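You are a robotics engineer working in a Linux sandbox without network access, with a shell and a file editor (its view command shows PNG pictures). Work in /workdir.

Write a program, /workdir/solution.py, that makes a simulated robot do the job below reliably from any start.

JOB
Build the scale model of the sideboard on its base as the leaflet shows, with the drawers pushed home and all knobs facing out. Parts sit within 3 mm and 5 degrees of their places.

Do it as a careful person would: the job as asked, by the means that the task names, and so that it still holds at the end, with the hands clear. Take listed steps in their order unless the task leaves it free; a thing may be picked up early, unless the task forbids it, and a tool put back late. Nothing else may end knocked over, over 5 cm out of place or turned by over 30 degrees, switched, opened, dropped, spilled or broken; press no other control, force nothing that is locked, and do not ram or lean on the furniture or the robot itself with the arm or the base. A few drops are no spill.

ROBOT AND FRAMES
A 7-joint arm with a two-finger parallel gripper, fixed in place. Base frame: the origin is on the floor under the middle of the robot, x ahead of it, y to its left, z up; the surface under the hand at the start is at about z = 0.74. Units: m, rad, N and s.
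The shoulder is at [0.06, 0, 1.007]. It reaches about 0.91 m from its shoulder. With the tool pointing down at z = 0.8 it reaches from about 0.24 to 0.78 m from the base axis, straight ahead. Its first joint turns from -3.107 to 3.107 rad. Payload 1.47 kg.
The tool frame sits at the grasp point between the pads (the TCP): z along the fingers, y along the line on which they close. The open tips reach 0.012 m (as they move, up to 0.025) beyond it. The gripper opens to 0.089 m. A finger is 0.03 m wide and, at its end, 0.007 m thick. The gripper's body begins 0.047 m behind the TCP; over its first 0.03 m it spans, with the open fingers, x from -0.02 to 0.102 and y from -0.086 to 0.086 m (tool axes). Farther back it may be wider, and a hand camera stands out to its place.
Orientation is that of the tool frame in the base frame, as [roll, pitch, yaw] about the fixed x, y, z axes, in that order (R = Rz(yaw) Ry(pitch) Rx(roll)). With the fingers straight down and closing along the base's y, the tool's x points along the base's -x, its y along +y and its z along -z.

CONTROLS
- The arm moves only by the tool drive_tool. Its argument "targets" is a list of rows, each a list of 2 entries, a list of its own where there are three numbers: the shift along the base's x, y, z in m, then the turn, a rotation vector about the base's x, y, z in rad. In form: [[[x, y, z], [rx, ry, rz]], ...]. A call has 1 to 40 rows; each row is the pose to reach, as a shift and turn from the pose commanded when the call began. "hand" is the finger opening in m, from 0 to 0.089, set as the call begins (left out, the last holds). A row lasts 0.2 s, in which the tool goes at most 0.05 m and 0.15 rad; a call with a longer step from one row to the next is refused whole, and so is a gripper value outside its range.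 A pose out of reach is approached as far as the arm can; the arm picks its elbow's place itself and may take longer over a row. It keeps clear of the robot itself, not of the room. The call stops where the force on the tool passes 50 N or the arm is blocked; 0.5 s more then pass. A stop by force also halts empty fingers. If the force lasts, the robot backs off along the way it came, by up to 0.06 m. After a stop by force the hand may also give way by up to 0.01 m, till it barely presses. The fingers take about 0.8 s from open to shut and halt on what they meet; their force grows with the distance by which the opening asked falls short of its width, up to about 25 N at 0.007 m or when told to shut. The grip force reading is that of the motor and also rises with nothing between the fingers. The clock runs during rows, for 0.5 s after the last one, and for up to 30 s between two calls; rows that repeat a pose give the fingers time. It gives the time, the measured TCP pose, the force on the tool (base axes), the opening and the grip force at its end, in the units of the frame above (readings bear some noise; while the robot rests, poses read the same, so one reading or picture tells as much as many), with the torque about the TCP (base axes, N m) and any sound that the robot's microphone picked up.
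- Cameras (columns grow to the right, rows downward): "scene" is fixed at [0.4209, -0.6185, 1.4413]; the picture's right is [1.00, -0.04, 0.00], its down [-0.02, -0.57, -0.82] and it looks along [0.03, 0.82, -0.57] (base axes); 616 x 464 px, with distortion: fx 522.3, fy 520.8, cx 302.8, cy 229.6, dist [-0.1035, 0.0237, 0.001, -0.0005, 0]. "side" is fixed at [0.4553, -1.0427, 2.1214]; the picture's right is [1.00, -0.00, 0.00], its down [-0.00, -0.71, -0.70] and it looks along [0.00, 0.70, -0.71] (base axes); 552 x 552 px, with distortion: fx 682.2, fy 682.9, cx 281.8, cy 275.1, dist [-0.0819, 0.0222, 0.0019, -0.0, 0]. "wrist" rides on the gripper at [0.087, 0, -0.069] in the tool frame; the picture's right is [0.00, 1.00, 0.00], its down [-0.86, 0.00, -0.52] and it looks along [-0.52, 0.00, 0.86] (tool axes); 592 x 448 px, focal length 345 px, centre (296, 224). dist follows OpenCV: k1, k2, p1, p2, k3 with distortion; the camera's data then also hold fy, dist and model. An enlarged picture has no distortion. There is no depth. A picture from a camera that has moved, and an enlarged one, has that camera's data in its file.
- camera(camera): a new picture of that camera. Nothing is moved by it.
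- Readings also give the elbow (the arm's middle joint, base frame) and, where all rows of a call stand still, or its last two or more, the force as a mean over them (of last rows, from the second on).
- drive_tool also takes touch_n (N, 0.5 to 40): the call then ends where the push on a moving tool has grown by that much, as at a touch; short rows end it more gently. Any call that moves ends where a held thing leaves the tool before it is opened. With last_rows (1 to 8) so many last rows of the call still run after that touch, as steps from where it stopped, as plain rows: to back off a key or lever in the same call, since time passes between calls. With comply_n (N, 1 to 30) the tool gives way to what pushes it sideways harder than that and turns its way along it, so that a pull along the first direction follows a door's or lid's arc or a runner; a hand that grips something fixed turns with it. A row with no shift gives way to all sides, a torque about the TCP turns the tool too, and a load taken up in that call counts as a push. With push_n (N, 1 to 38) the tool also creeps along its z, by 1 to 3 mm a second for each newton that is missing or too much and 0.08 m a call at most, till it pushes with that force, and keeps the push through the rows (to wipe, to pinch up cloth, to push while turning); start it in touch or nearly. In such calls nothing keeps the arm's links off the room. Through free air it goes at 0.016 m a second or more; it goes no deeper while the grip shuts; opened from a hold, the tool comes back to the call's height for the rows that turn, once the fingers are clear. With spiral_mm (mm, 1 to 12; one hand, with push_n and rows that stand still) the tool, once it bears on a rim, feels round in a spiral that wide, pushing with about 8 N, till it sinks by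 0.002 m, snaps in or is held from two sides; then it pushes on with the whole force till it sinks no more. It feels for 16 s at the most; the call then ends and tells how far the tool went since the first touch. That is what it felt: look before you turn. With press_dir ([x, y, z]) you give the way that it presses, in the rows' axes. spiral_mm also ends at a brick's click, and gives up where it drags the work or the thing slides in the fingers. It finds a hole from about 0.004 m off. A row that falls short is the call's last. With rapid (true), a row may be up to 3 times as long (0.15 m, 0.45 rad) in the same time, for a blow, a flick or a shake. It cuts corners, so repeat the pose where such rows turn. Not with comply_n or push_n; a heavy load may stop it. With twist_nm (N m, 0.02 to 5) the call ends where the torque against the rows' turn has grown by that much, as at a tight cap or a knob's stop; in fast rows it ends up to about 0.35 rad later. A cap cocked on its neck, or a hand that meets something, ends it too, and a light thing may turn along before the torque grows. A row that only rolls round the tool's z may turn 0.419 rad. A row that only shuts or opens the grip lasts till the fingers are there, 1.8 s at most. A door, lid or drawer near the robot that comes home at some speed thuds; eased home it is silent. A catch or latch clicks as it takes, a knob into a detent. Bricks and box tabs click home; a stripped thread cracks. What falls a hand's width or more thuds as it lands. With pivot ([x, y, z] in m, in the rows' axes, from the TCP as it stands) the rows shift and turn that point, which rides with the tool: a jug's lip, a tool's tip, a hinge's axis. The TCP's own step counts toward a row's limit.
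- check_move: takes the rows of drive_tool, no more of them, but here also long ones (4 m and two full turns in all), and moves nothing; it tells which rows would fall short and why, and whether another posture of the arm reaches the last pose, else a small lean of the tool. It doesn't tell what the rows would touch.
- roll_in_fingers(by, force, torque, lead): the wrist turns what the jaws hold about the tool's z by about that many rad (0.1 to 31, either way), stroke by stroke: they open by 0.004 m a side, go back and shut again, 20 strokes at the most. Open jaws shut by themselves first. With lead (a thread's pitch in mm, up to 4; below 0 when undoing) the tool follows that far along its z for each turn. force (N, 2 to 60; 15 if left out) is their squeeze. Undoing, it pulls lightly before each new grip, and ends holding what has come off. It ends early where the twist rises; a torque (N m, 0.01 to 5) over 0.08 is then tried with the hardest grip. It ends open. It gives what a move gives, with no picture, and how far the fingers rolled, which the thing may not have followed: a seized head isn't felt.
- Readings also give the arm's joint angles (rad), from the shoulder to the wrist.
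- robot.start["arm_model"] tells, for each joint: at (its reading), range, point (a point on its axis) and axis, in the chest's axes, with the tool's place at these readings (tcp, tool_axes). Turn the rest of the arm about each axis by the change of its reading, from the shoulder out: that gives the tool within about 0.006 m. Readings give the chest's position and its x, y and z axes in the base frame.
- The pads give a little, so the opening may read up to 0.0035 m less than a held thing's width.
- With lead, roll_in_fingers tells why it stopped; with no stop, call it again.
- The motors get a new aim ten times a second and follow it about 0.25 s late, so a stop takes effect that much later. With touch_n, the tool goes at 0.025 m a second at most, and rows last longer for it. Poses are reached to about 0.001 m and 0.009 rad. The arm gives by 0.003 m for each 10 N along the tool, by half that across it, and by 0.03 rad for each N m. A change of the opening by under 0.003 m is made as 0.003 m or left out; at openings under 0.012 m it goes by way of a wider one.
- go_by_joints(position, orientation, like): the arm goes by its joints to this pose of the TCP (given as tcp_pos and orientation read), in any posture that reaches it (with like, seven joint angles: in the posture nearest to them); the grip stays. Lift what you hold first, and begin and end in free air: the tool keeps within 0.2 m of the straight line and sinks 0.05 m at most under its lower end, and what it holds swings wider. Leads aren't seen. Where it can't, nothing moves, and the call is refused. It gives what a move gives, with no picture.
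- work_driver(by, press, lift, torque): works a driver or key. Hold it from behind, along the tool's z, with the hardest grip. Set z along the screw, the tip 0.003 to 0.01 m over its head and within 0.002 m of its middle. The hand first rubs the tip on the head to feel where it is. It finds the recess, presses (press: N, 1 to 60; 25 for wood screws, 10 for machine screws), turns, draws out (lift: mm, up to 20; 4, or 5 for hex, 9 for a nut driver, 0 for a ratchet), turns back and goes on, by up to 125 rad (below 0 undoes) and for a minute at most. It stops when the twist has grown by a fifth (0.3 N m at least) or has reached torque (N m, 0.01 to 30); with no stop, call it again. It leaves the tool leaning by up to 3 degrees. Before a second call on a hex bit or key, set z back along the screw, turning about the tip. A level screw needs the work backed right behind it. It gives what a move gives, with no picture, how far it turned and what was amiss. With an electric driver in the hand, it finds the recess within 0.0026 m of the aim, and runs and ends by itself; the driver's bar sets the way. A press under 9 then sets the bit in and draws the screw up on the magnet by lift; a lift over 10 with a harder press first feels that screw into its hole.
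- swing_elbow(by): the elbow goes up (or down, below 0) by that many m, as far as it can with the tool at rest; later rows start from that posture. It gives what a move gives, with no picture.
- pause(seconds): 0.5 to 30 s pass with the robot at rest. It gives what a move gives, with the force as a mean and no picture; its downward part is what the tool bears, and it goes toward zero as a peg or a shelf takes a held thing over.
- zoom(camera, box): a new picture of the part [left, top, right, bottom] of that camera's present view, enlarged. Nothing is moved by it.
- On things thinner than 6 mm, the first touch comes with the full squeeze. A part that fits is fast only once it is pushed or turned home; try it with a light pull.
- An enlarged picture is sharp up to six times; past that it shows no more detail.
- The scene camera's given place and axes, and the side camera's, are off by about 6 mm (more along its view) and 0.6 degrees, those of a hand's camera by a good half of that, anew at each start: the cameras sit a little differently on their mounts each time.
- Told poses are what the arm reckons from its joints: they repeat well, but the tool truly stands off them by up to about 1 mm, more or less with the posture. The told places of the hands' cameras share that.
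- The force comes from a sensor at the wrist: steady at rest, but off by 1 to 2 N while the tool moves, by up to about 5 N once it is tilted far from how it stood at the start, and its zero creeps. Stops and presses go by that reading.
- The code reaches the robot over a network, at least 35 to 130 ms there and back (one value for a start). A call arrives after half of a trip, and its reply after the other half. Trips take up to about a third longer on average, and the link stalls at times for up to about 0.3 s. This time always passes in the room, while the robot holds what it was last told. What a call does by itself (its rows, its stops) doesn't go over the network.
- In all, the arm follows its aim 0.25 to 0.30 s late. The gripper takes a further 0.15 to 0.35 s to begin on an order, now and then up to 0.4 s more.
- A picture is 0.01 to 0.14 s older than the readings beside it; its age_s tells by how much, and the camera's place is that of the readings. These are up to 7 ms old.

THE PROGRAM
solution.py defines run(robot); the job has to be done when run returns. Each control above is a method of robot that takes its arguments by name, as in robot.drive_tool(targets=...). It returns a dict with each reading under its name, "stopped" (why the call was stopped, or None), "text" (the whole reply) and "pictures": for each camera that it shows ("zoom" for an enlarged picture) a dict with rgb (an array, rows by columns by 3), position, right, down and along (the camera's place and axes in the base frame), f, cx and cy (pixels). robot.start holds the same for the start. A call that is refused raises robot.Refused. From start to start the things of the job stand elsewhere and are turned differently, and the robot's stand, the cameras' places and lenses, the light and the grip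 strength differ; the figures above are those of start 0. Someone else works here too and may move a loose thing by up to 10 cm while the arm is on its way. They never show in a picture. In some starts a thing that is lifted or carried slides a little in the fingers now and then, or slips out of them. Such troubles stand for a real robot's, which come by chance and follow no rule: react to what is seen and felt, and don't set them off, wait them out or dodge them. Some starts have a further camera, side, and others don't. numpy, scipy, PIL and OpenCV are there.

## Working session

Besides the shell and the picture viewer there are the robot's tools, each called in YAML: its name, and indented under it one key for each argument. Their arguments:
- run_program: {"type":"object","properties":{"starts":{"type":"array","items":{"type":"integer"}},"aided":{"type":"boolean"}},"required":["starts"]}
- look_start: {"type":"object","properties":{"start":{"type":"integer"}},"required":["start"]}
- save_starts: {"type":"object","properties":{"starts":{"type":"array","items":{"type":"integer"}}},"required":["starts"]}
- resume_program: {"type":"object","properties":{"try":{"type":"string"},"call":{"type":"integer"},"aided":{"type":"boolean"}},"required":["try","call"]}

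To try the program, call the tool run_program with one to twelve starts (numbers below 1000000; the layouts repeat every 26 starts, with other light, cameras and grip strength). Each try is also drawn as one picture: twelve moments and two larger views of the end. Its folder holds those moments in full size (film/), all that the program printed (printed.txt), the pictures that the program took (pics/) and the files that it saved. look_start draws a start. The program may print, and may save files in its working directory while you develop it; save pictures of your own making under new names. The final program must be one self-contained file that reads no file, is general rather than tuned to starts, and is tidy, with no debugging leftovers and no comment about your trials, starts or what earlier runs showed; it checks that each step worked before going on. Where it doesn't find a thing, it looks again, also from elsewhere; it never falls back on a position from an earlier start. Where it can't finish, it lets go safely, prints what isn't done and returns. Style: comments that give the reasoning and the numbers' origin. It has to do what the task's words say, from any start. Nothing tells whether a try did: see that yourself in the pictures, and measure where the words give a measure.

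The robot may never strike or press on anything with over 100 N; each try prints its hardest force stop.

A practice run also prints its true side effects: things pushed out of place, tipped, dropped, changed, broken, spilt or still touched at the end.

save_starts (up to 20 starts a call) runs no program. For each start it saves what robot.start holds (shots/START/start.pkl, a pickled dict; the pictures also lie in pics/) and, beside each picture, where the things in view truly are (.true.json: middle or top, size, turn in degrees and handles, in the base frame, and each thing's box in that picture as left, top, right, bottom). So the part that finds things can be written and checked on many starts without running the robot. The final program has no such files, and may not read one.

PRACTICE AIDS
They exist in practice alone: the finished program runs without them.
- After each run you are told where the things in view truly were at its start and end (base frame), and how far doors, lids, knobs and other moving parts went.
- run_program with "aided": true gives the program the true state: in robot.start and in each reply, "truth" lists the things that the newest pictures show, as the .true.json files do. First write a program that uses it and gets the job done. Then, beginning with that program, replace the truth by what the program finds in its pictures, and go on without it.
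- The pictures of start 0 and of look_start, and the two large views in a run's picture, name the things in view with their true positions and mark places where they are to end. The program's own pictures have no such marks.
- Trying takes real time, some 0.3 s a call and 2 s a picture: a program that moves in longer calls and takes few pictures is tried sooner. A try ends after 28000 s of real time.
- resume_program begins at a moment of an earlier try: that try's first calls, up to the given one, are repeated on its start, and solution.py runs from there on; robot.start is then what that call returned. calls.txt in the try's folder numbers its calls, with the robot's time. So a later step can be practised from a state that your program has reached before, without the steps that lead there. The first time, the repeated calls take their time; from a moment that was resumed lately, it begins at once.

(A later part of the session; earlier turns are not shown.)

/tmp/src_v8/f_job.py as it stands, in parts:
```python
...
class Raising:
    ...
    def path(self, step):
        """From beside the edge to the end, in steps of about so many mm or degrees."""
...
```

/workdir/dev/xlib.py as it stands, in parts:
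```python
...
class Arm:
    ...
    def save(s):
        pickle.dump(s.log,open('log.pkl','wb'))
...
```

View /workdir/v/e1.png

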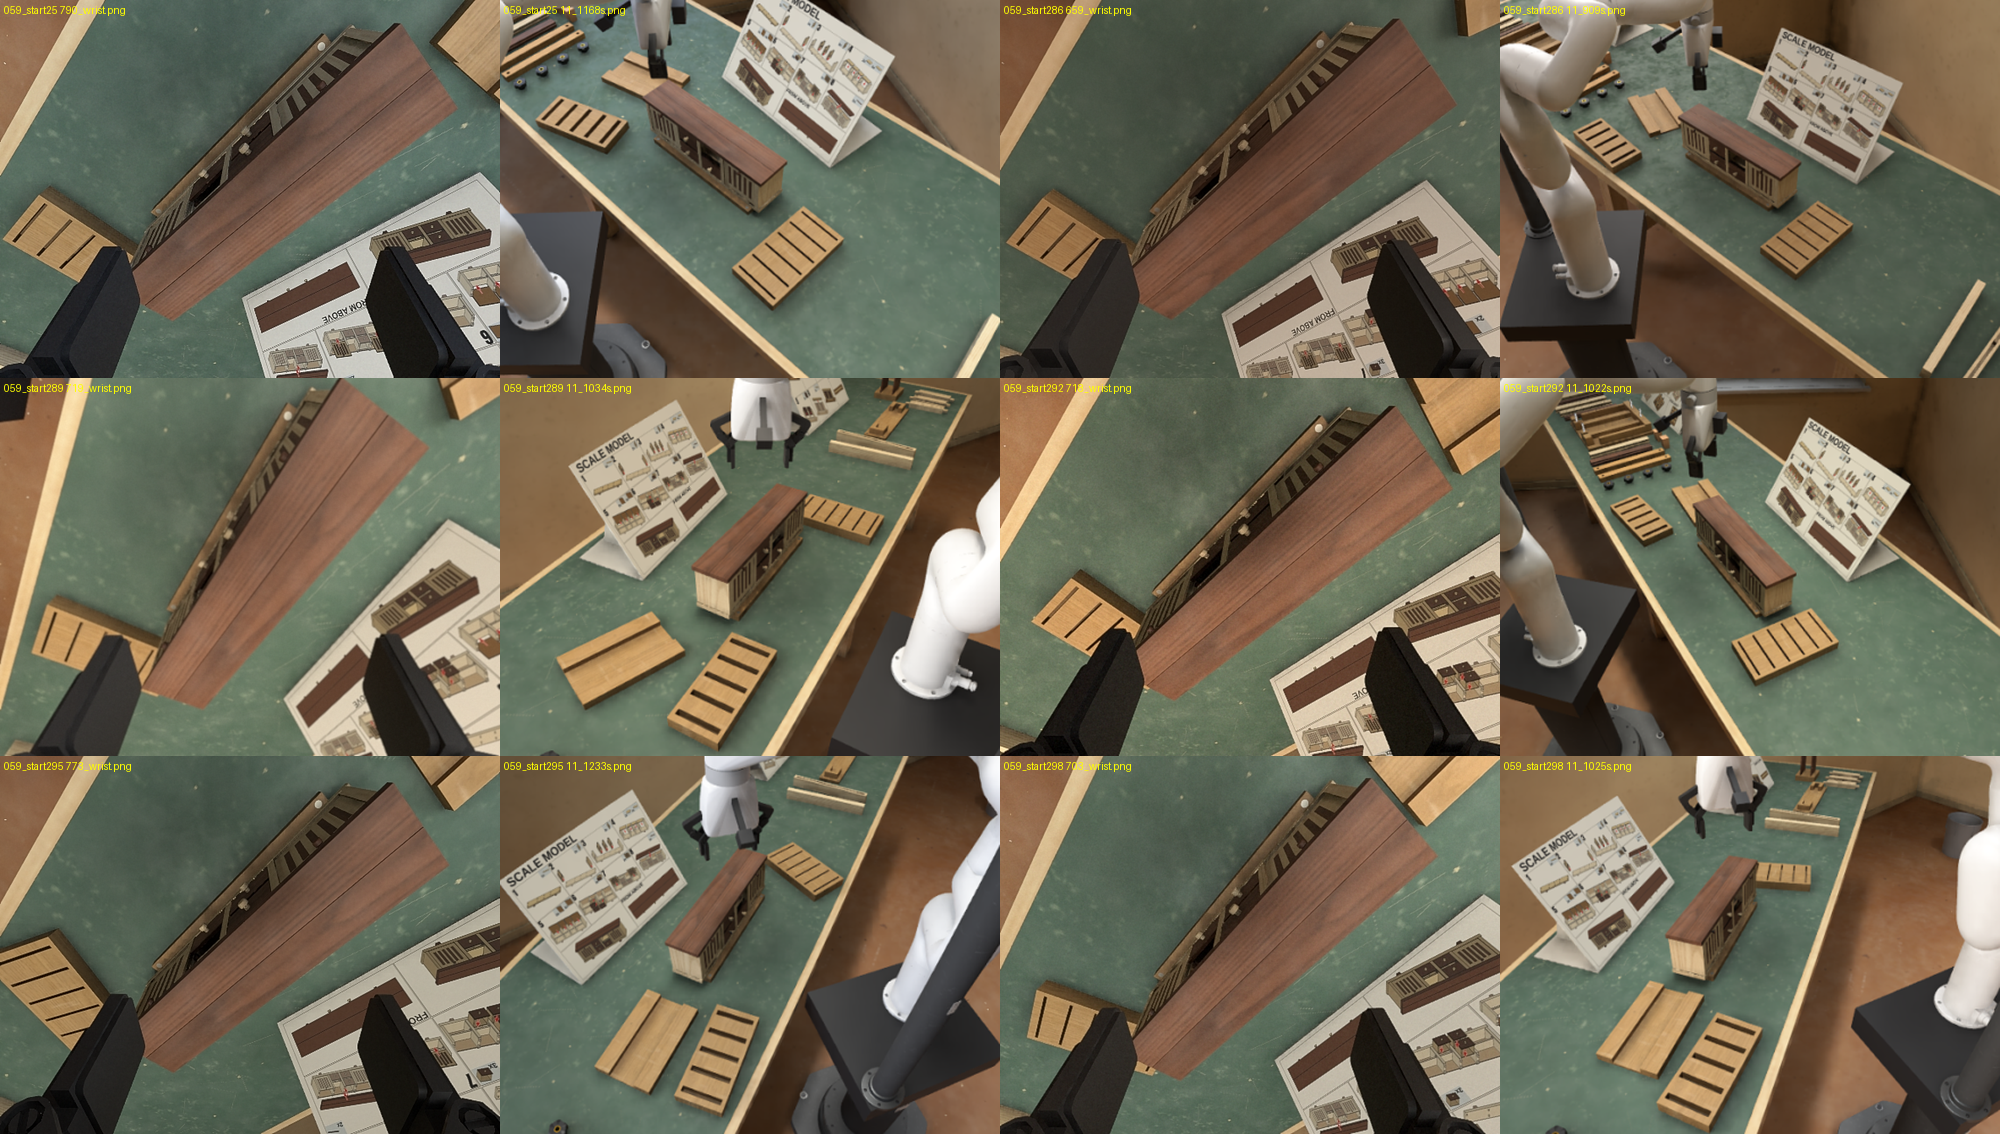

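View /workdir/v/e2.png

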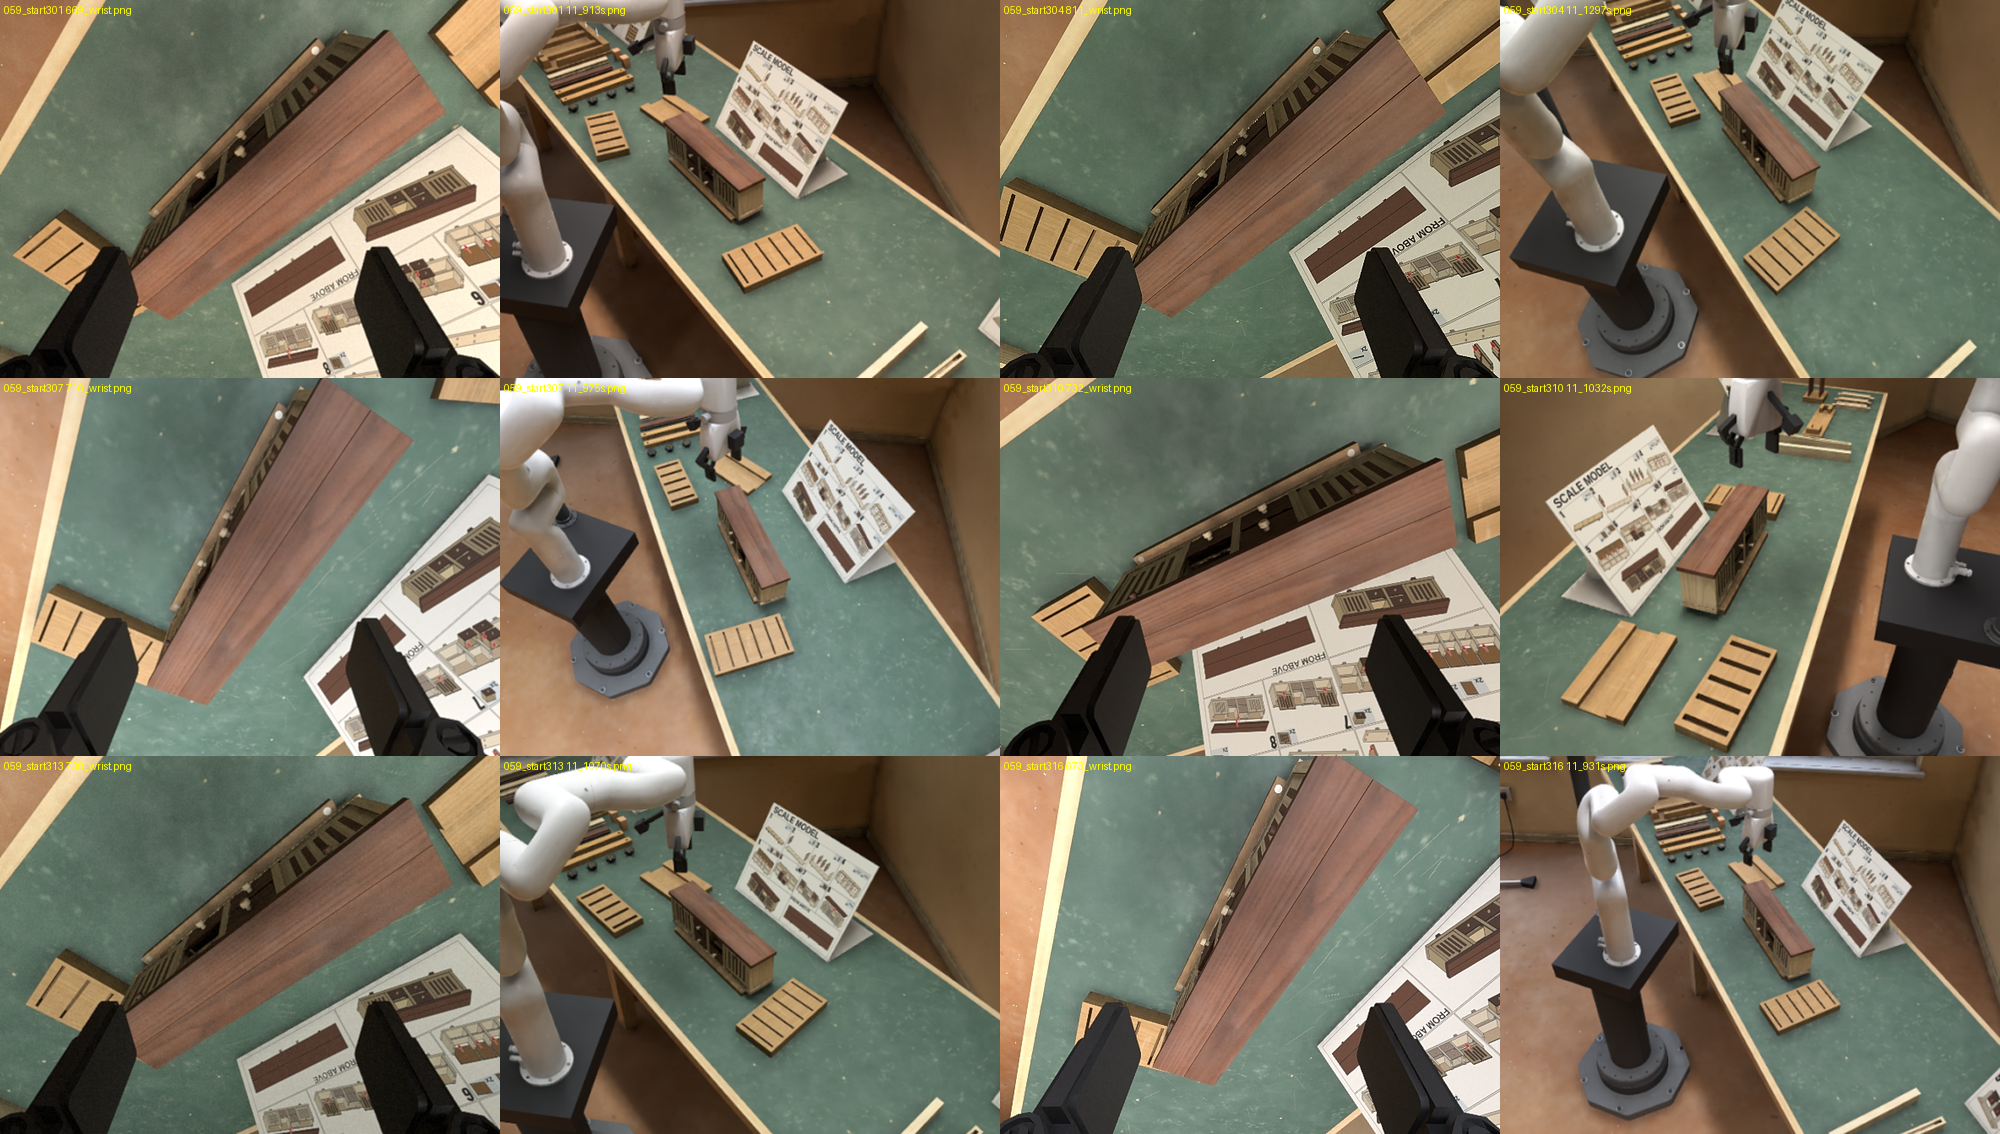

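```bash
cd /workdir && head -c 1500 runs/059_start25/printed.txt; echo; ls runs/059_start25/pics | awk -F_ '{print $2}' | sort | uniq -c; sed -n 1,140p src/d_kit.py
```

```text
Trying again: the part slipped out of the fingers.
Trying again: the part slipped out of the fingers.
The sideboard is built.

      1 scene.json
      1 scene.png
      1 side.json
      1 side.png
     41 wrist.json
     41 wrist.png
    292 zoom.json
    292 zoom.png
# ---------------------------------------------------------------------------- the kit
# Sizes were measured in rectified close-ups of the hand camera. Each part has the model's
# axes, as it stands in the model, and its origin in the middle of its main body.

UPRIGHT, FACE_UP = np.eye(4), spin(X, -90)


class Handle:
    """Where a part can be pinched: the fingers come from up to the point and close along the axis.

    depths are how far the tips may pass the point, the best first. Handles with a cost of 2 or
    more are for parts that have fallen over. A board that lies can be raised by a handle with a
    lever, which is the length from there to the opposite edge.
    """

    def __init__(self, point, up, axis, width, depths, cost=0.0, rolls=(0,), lever=0.0, steepest=60):
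        self.point, self.up, self.axis, self.width = np.array(point, float), up, axis, width
        self.depths, self.cost, self.rolls, self.lever = depths, cost, rolls, lever
        self.pitches = [pitch for pitch in (0, -8, 8, -18, 18, -30, 30, -45, 45, -60, 60) if abs(pitch) <= steepest]


class Grasp:
    """The tool's pose in the part's frame. It is pitched about the closing axis, and rolled off it."""

    PAD = np.array([(x, 0, -z) for x in np.linspace(-15, 15, 11) for z in range(38)])

    def __init__(self, handle, turn, depth, flip, pitch, roll):
        up, closing = handle.up, flip * handle.axis
        square = np.eye(4)
        square[:3, :3] = np.c_[np.cross(closing, -up), closing, -up]
        square = square @ spin(Y, pitch)
        tool = square @ spin(X, roll)
        # The patch of the pad that lies on the part is centred under the handle's point.
        pad = apply(tool, self.PAD)
        heights = pad @ up - (pad @ up).min()
        patch = pad[heights <= depth].mean(0)
        self.depth = depth + handle.width / 2 * abs(np.sin(np.radians(roll)))
        tip = handle.point - patch + up * (patch @ up - (pad @ up).min() - self.depth)
        behind = pose(-tip_reach(handle.width) * Z)
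        self.tool = turn @ shifted(tool, tip) @ behind
        # A thin part turns to lie flat between the pads; a wide one mostly stays as it was met.
        self.flat = turn @ shifted(square, tip) @ behind
        self.closed = self.flat if handle.width < 20 else self.tool
        self.point, self.up = apply(turn, handle.point), turn[:3, :3] @ up
        self.lever = handle.lever * (not roll)
        # 6 mm a side clears the error of a located part, and 3.5 mm frees one that is let go.
        self.width, self.opening = handle.width, min(handle.width + 12, WIDEST)
        self.release = np.clip(handle.width + 7, 12.0, WIDEST)
        # 12 mm under the width gives the full squeeze, and keeps the tips off the bench if they miss.
        self.squeeze = handle.width - 12 if handle.width > 24 else 0.0
        self.cost = handle.cost + handle.depths.index(depth) + abs(pitch) / 20 + abs(roll) / 4


class Kind:
    """A sort of part. alike lists the axes about which half a turn leaves it the same.

    size is that of its main body. Between two moves it may be set on the bench, turned as in rests.
    """

    def __init__(self, name, shape, size, alike, handles, rests=()):
        self.name, self.shape, self.size, self.handles, self.rests = name, shape, np.array(size), handles, rests
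        self.alike = [np.eye(4)] + [spin(axis, 180) for axis in alike]
        self.body = Shape([block(*size)])

    def grasps(self):
        """All ways to pinch it, the plainest first."""
        grasps = [Grasp(handle, *choice) for handle in self.handles for choice in itertools.product(
            self.alike, handle.depths, (-1, 1), handle.pitches, handle.rolls)]
        distinct = {tuple(grasp.tool.round(2).ravel()): grasp for grasp in reversed(grasps)}.values()
        free = [grasp for grasp in distinct
                if hand(max(grasp.opening - 2, grasp.width + 1)).at(grasp.tool).gap(self.shape.solids) > 0]
        return sorted(free, key=lambda grasp: grasp.cost)

    def nearest(self, frame, other):
        """The pose, among those that look the same as frame, that is turned least from other."""
        return min((frame @ turn for turn in self.alike), key=lambda option: angle_between(option, other))

    def mistakes(self):
        """The turns after which its body has nearly the same outline, but the part is another way round."""
        turns = []
        for vector in Rotation.create_group("O").as_rotvec():
            turn = pose(turn=vector)
            if (np.abs(np.abs(turn[:3, :3]) @ self.size - self.size).max() < 21
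                    and all(angle_between(self.nearest(turn, other), other) > 1 for other in turns)):
                turns.append(turn)
        return turns


def wall_kind(name, sides):
    """An upright, 10 x 80 x 90 with 7 mm tenons; grooves and a shelf ledge on the given sides."""
    blocks = [block(10, 65, 90), block((-1.7 if -1 in sides else -5, 1.7), 75, 90)]
    blocks += [block((5 * s, 9 * s), 64, (-7, -3), 0.4) for s in sides]
    handles = [Handle((0, 0, 45), Z, X, 10, (22,)), Handle((0, 0, 45), Z, Y, 80, (22,), 2)]
    for end in (-1, 1):
        blocks += [block(10, (37.5 * end, 40 * end), 90), block(6, (14 * end, 28 * end), 104, 1.2, 0.2)]
        blocks += [block((5 * s, 9 * s), (29 * end, 32 * end), (-3, 0), 0.4) for s in sides]
        handles += [Handle((12 * end, 0, 45), Z, Y, 80, (26,), 2), Handle((0, 40 * end, 25), end * Y, X, 10, (22,), 2)]
        handles += [Handle((5 * end, 0, z), end * X, Y, 80, (8,), 2) for z in (0, 30)]
    # Where the open hand has no room, a lying upright is fetched by its ledge, or else by a tenon.
    handles += [Handle((9, 0, -5), X, Z, 4, (3.2,), 3, steepest=8)]
    # On its ledge it lies with its top down by 4.8 degrees.
    rests = [spin(Y, 94.8), spin(X, 90)]
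    if len(sides) == 1:
        handles += [Handle((-3, y, z), -X, Y, 14, (6.5,), 5, steepest=0) for y in (-21, 21) for z in (-61.5, 61.5)]
        rests += [spin(Y, -90), spin(X, -90)]
    rests.sort(key=lambda rest: abs(rest[2, 1]))
    return Kind(name, Shape(blocks), (10, 80, 90), [Z] * (len(sides) - 1), handles, rests)


def shelf_kind(name, length):
    # On the tray the tips pass below the shelf. At the end of its reach the hand can lean out by 10 degrees: then the
    # inner finger nearly meets the tray's floor, 20 mm down, and the outer one is still too deep to ride over the edge.
    handles = [Handle((x, 0, 3), Z, Y, 56, depths, 1.5 * (x > 0), {-roll, roll}) for x in (0, length / 2 - 18)
               for roll, depths in ((0, (10, 4.7)), (4, (10,)), (7, (9,)), (10, (8,)))]
    handles += [Handle((0, 0, 3), Z, X, length, (4.7,), 2)] * (length < WIDEST)
    return Kind(name, Shape([block(length, 56, 6, 0.8)]), (length, 56, 6), (X, Y, Z), handles, [UPRIGHT])


def board_handles(length, middles):
    """A board's handles on its upper edge, and others on all edges for when it has fallen."""
    handles = [Handle((x, 0, 44.5), Z, Y, 4, (16, 6), 0, (0, -4, 4), 89) for x in middles]
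    handles += [Handle((0, 0, -44.5), -Z, Y, 4, (16, 6), 2, lever=89)]
    for side in (-1, 1):
        handles += [Handle((x * (length / 2 - 10), 0, 44.5 * side), side * Z, Y, 4, (16, 6), 2) for x in (-1, 1)]
        handles += [Handle((side * length / 2, 0, z), side * X, Y, 4, (16, 6), 2, lever=length) for z in (-28, 0, 28)]
        # Where no finger gets under it, it is carried by two opposite edges to a rack's rim.
        for axis, width in ((X, length), (Z, 89))[length > WIDEST:]:
            for depth, cost, steepest in ((8, 2, 18), (3.2, 3, 0)):
                handles.append(Handle((0, 2 * side, 0), side * Y, axis, width, (depth,), cost + (width == WIDEST),
                                      steepest=steepest))
    return handles


def board_kind(name, length):
    return Kind(name, Shape([block(length, 4, 89, 0.8)]), (length, 4, 89), (X, Y, Z), board_handles(length, [0]))


WALL_X = np.array([-174.0, -72.0, 0.0, 72.0, 174.0])
BAY_X = (WALL_X[1:] + WALL_X[:-1]) / 2
```

```bash
cd /workdir && cat > /tmp/fronts.py <<'EOF'
import sys, glob, os
from PIL import Image, ImageDraw
run = sys.argv[1]
dirs = sorted(glob.glob(f'runs/{run}_start*'), key=lambda d: int(d.split('start')[1]))
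d = dirs[0]
fs = sorted(glob.glob(d + '/pics/*.png'), key=lambda f: int(os.path.basename(f).split('_')[0]))[-30:]
W, H = 330, 250
im = Image.new('RGB', (W * 6, H * 5))
for k, f in enumerate(fs):
    a = Image.open(f).convert('RGB'); a.thumbnail((W, H))
    ImageDraw.Draw(a).text((4, 4), os.path.basename(f), fill=(255, 255, 0))
    im.paste(a, ((k % 6) * W, (k // 6) * H))
im.save('v/a.png')
EOF
dev/py /tmp/fronts.py 059; sed -n 140,260p src/d_kit.py
```

```text
BAY_X = (WALL_X[1:] + WALL_X[:-1]) / 2
END, DIVIDER = wall_kind("end", (1,)), wall_kind("divider", (-1, 1))
WIDE_SHELF, NARROW_SHELF = shelf_kind("wide shelf", 91), shelf_kind("narrow shelf", 61)
WIDE_BOARD, NARROW_BOARD = board_kind("wide backboard", 98), board_kind("narrow backboard", 68)
# A door is taken beside its knob; it has five dark slats on both faces.
DOOR = Kind("door", Shape([block(98, 4, 89, 0.8), block(7.5, (-10, -4), (34.5, 40.5))],
                          marks=[block((x - 3.8, x + 3.8), 4.3, 62, 0.0) for x in range(-30, 31, 15)]), (98, 4, 89), (),
            board_handles(98, [-23, 23]) + [Handle((0, -10, 37.5), -Y, X, 7.5, (7,), 2)])
BOARDS = WIDE_BOARD, NARROW_BOARD, DOOR
# Only the front, above the knob, can be held while a drawer goes in. The other handles fetch it.
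DRAWER = Kind("drawer", Shape([block(61, (-36, -31), 41, 0.6), block(9.5, (-46, -36), 9.5, None),
                               block((-29, -26), (-31, 36), (-20.5, 15.5)), block((26, 29), (-31, 36), (-20.5, 15.5)),
                               block(52, (33, 36), (-20.5, 15.5)), block(52, (-31, 33), (-20.5, -17.5))]),
              (59, 72, 39), (),
              [Handle((0, -33.5, 20.5), Z, Y, 5, (12,)), Handle((0, 12, 15.5), Z, X, 58, (25,), 0.5),
               Handle((-27.5, 0, 15.5), Z, X, 3, (15,), 1), Handle((27.5, 0, 15.5), Z, X, 3, (15,), 1),
               Handle((0, 34.5, 15.5), Z, Y, 3, (15,), 1), Handle((0, 12, -20.5), -Z, X, 58, (25,), 2),
               Handle((0, -36, 0), -Y, X, 61, (14,), 2), Handle((0, 36, 0), Y, X, 58, (25,), 2),
               Handle((-29, 0, 0), -X, Y, 72, (20,), 2), Handle((29, 0, 0), X, Y, 72, (20,), 2),
               # At the end of the arm's reach it is pinched across its nearest rim.
               Handle((0, -33.5, 20.5), Z, X, 61, (18,), 2), Handle((0, 28, 15.5), Z, X, 58, (18,), 2),
               Handle((-22, 0, 15.5), Z, Y, 72, (14,), 2), Handle((22, 0, 15.5), Z, Y, 72, (14,), 2)],
              # Upside down it slopes, since its front is 5 mm higher than its back.
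              [UPRIGHT, FACE_UP, spin(Y, 90), spin(Y, -90), spin(X, 184.3)])
# No finger fits between the two planks, so the second one is held by its upper 6 mm only.
PLANK = Kind("top plank", Shape([block(370, 41.6, 11)], [block((x - 3.25, x + 3.25), 14.5, (-5.5, 2)) for x in WALL_X]),
             (370, 41.6, 11), (Z,),
             [Handle((0, 0, 5.5), Z, Y, 41.6, (9,)), Handle((0, 0, 5.5), Z, Y, 41.6, (6,), 1, steepest=18),
              Handle((0, 0, -5.5), -Z, Y, 41.6, (9,), 2), Handle((0, 20.8, 0), Y, Z, 11, (22,), 2),
              # Fallen onto the model, it is taken beside the middle divider.
              Handle((24, 0, 5.5), Z, Y, 41.6, (9, 6), 2, (0, -10, 10), steepest=18)], [UPRIGHT])

BASE_TOP = TABLE + 32.0
BASE = Shape([block(364, 80, (-11, 0)), block(320, 106, (-32, -17), None)],
             [block((x - 3.25, x + 3.25), (13.75 * s, 28.25 * s), (-8, 0)) for x in WALL_X for s in (-1, 1)])


class Place:
    """Where a part of a kind belongs, and the straight way on which it gets there.

    stroke is the length of that way from where the part first could touch the model. A part
    may be let go short of home by one of the given lengths, to be pushed the rest of the way.
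    """

    def __init__(self, kind, frame, way, stroke, shorts=(0.0,), holder=None, bare=False):
        self.kind, self.frame, self.way, self.stroke = kind, frame, way, stroke
        self.shorts, self.holder = shorts, holder
        # How far short of it a touch may come. On the bare bench any touch will do; a board's height
        # in the hand is only known to 1.5 mm, but nothing can stop it that near home.
        self.slack = np.inf if bare else 2.7 if kind in BOARDS else 1.2
        # What it costs to get on from here, if the part is only set down to be taken anew.
        self.cost = 0.0
        # A drawer is carried above its floor, by about half of its 2 mm of room under the ledges.
        self.lift = 1.2 * Z * (abs(way @ Z) < 0.5)

    def at(self, frame):
        return Place(self.kind, frame @ self.frame, frame[:3, :3] @ self.way, self.stroke, self.shorts)

    def proud(self, frame, points):
        """How far short of home these points of a part at this pose are."""
        return (apply(self.frame, points) - apply(self.kind.nearest(frame, self.frame), points)) @ self.way

    def contains(self, frame):
        """Whether the middle of a part at this pose is on the way in."""
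        offset = (frame - self.frame)[:3, 3]
        return np.linalg.norm(np.cross(offset, self.way)) < 5 and abs(offset @ self.way) < self.stroke + 2

    def holds(self, frame):
        """Whether a part at this pose is on the way in and the right way round, though perhaps not home."""
        return self.contains(frame) and angle_between(self.kind.nearest(frame, self.frame), self.frame) < 8


# The leaflet's steps 2 to 8; the base of step 1 is already on its jig. Walls sink by their
# 7 mm tenons, shelves rest on ledges 42 mm up, and the backboards stop the drawers.
BAYS = [(BAY_X[k], WIDE_SHELF, WIDE_BOARD) for k in (0, 3)] + [(BAY_X[k], NARROW_SHELF, NARROW_BOARD) for k in (1, 2)]
STEPS = [
    [Place(END, pose((WALL_X[k], 0, 45)) @ spin(Z, turn), -Z, 7) for k, turn in ((4, 180), (0, 0))],
    [Place(DIVIDER, pose((x, 0, 45)), -Z, 7) for x in WALL_X[3:0:-1]],
    [Place(shelf, pose((x, 0, 45)), -Z, 48) for x, shelf, _ in BAYS],
    [Place(board, pose((x, 35, 44.5)), -Z, 90) for x, _, board in BAYS],
    [Place(DRAWER, pose((BAY_X[k], -3, z + 20.5)), Y, 73, (0, 12)) for k, z in ((1, 0), (2, 0), (1, 48))],
    [Place(DOOR, pose((BAY_X[k], -35, 44.5)), -Z, 90) for k in (0, 3)],
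    [Place(PLANK, pose((0, y, 95.5)), -Z, 7, np.arange(0, 8.6, 0.5)) for y in (21, -21)],
]


class Holder:
    """A rack or tray with its origin on the bench top; each spot may hold one of its kinds.

    sideways tells which kinds also fit a spot when turned over, and by which turns.
    """

    def __init__(self, name, blocks, spots, kinds, outlines, slot=None, sideways=()):
        slots = [block(*(np.add(spot[k], (-slot[k] / 2, slot[k] / 2)) for k in (0, 1)), (8, blocks[0][1][2]))
                 for spot in spots if slot]
        self.name, self.shape, self.kinds = name, Shape(blocks, slots, spacing=4.0), kinds
        self.spots, self.sideways = [pose(spot) for spot in spots], dict(sideways)
        self.members = [(Shape(blocks, spacing=5.0), np.eye(4)), *zip(outlines, self.spots)]
        self.full = Shape.joined(self.members)


# Parts stand 8 mm above the bench in the racks' slots; the shelves lie on two rails.
WALL_RACK = Holder("rack of uprights", [block(222, 100, (0, 24.5))], [(46 * k, 0, 60) for k in range(-2, 3)],
                   [END] * 2 + [DIVIDER] * 3, [Shape([block(10, 80, 90)], spacing=5.0)] * 5, (12, 84),
                   {PLANK: [spin(Y, 90)]})
BOARD_RACK = Holder("rack of boards", [block(116, 218, (0, 25))], [(0, 38 * k - 95, 52.5) for k in range(6)],
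                    [DOOR, NARROW_BOARD, WIDE_BOARD] * 2,
                    [Shape([block(length, 4, 89, 0.8)], spacing=5.0) for length in (98, 98, 68, 68, 98, 98)],
                    (102, 4.8), {kind: [spin(Y, 90)] + [spin(Y, -90)] * (kind is DOOR) for kind in BOARDS})
TRAY = Holder("tray", [block(208, 132, (0, 4), None), block(210, (-66, -30), (4, 18)), block(210, (30, 66), (4, 18))],
              [(x, y, 21) for x in (-47, 62) for y in (-48, 48)], [WIDE_SHELF, NARROW_SHELF] * 2,
              [WIDE_SHELF.shape] * 2 + [NARROW_SHELF.shape] * 2)
# The leaflet leans back by 30 degrees from its lower edge; the second box is its prop.
LEAFLET = Shape.joined([(Shape([block(422, (0, 3), (2, 304))], spacing=8.0), spin(X, -30))])
LEAFLET.solids += Solids.of([block(422, (60, 170), (0, 100))])
```

View /workdir/v/a.png

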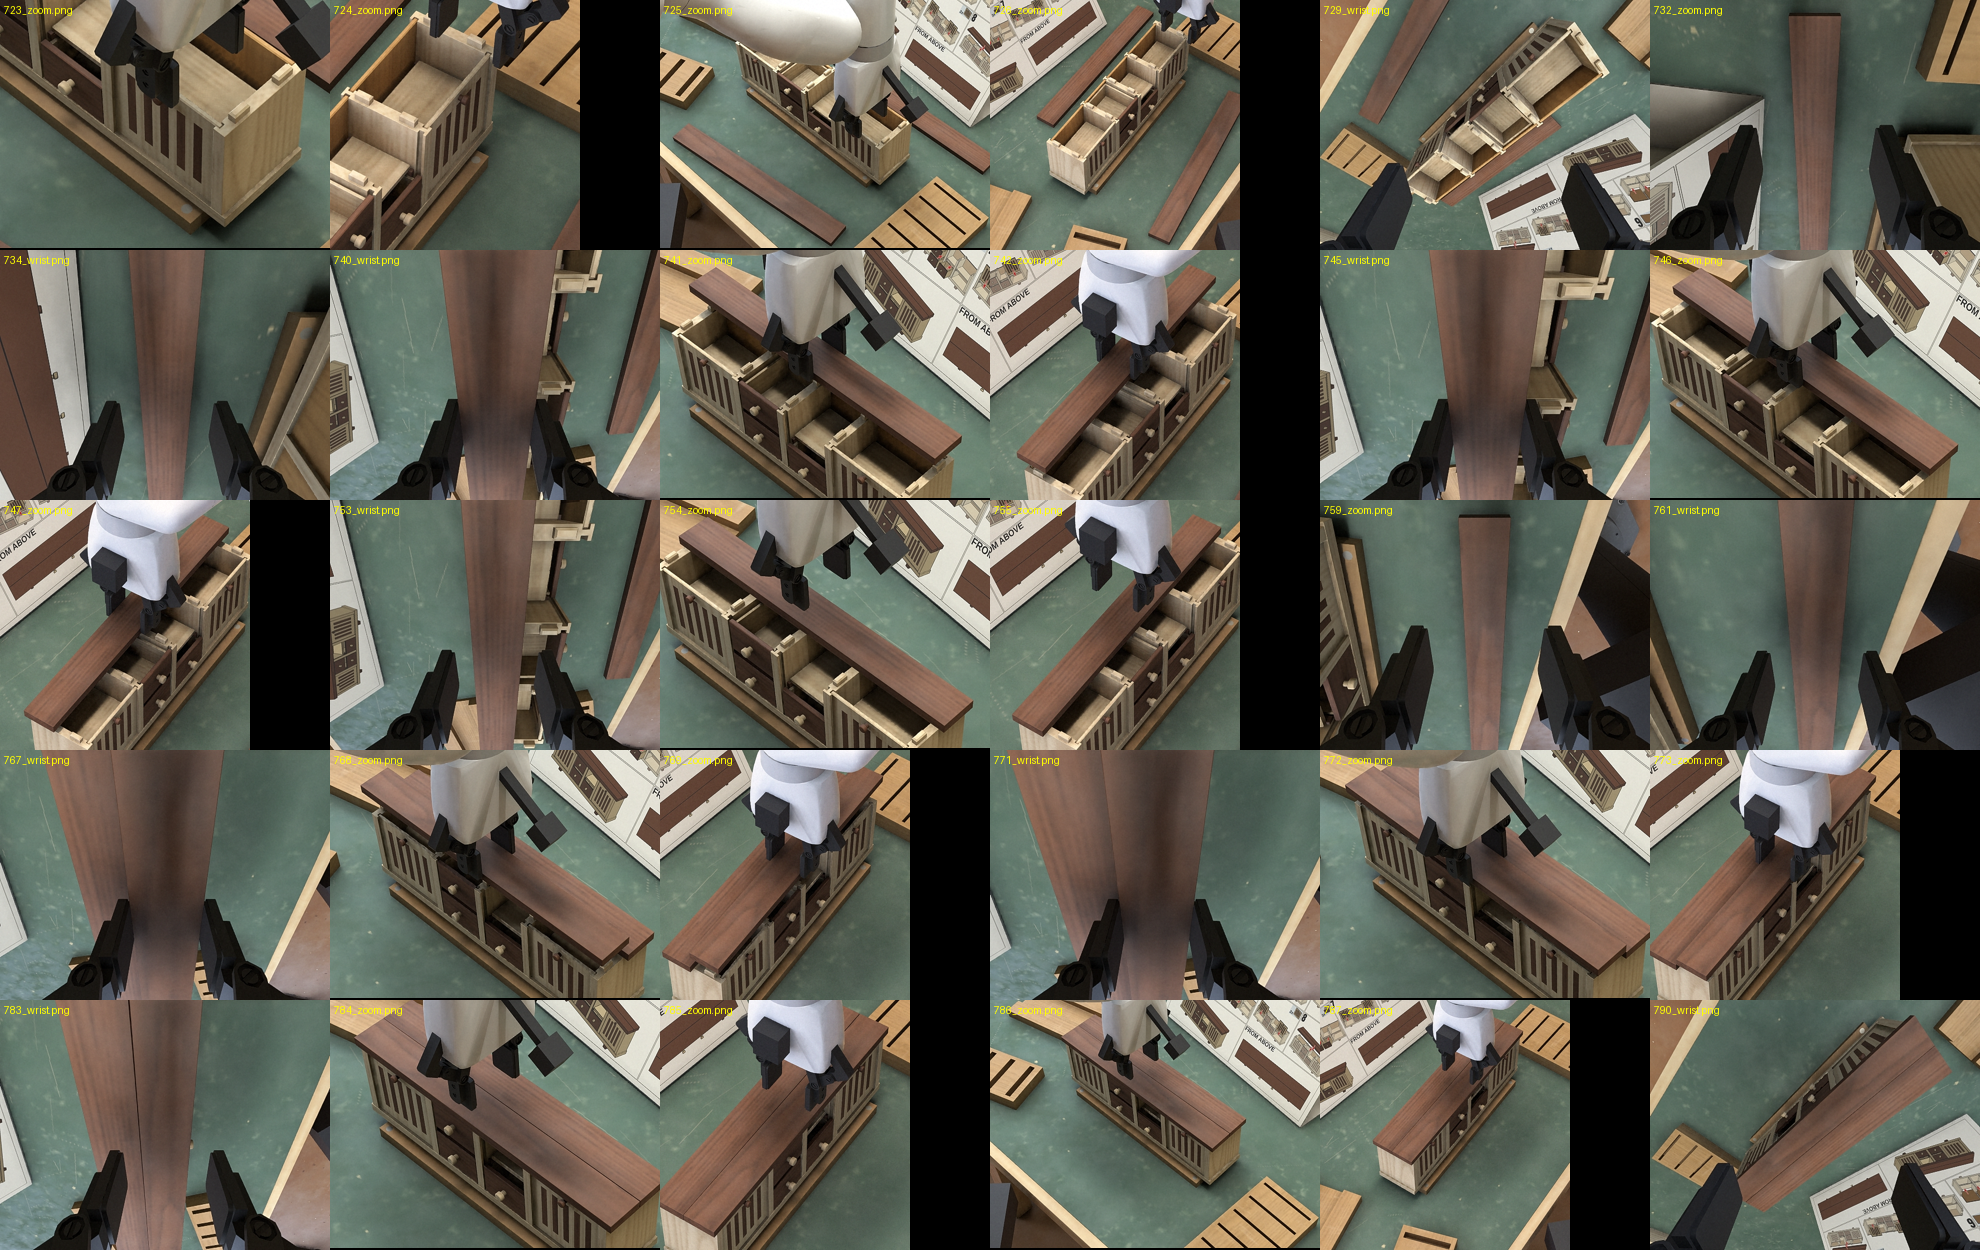

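```bash
cd /workdir && cat > /tmp/fronts.py <<'EOF'
import sys, glob, os, json
import numpy as np
from PIL import Image, ImageDraw, ImageEnhance
run = sys.argv[1]
dirs = sorted(glob.glob(f'runs/{run}_start*'), key=lambda d: int(d.split('start')[1]))
dirs = dirs[int(sys.argv[2]):int(sys.argv[3])]
W, H = 500, 400
im = Image.new('RGB', (W * 4, H * ((len(dirs) + 1) // 2)))
k = 0
num = lambda f: int(os.path.basename(f).split('_')[0])
for d in dirs:
    w = sorted(glob.glob(d + '/pics/*_wrist.png'), key=num)
    z = [f for f in sorted(glob.glob(d + '/pics/*_zoom.png'), key=num) if num(w[-2]) < num(f) < num(w[-1])]
    for f in z[:2]:
        a = Image.open(f).convert('RGB')
        a = Image.fromarray((255 * (np.asarray(a) / 255.) ** 0.65).astype('uint8'))
        a.thumbnail((W, H), Image.LANCZOS)
        ImageDraw.Draw(a).text((4, 4), d.split('/')[1] + ' ' + os.path.basename(f), fill=(255, 255, 0))
        im.paste(a, ((k % 4) * W, (k // 4) * H)); k += 1
    k += k % 2
im.save(sys.argv[4])
EOF
dev/py /tmp/fronts.py 059 0 6 v/e1.png; dev/py /tmp/fronts.py 059 6 12 v/e2.png
```

```text
(no output)
```

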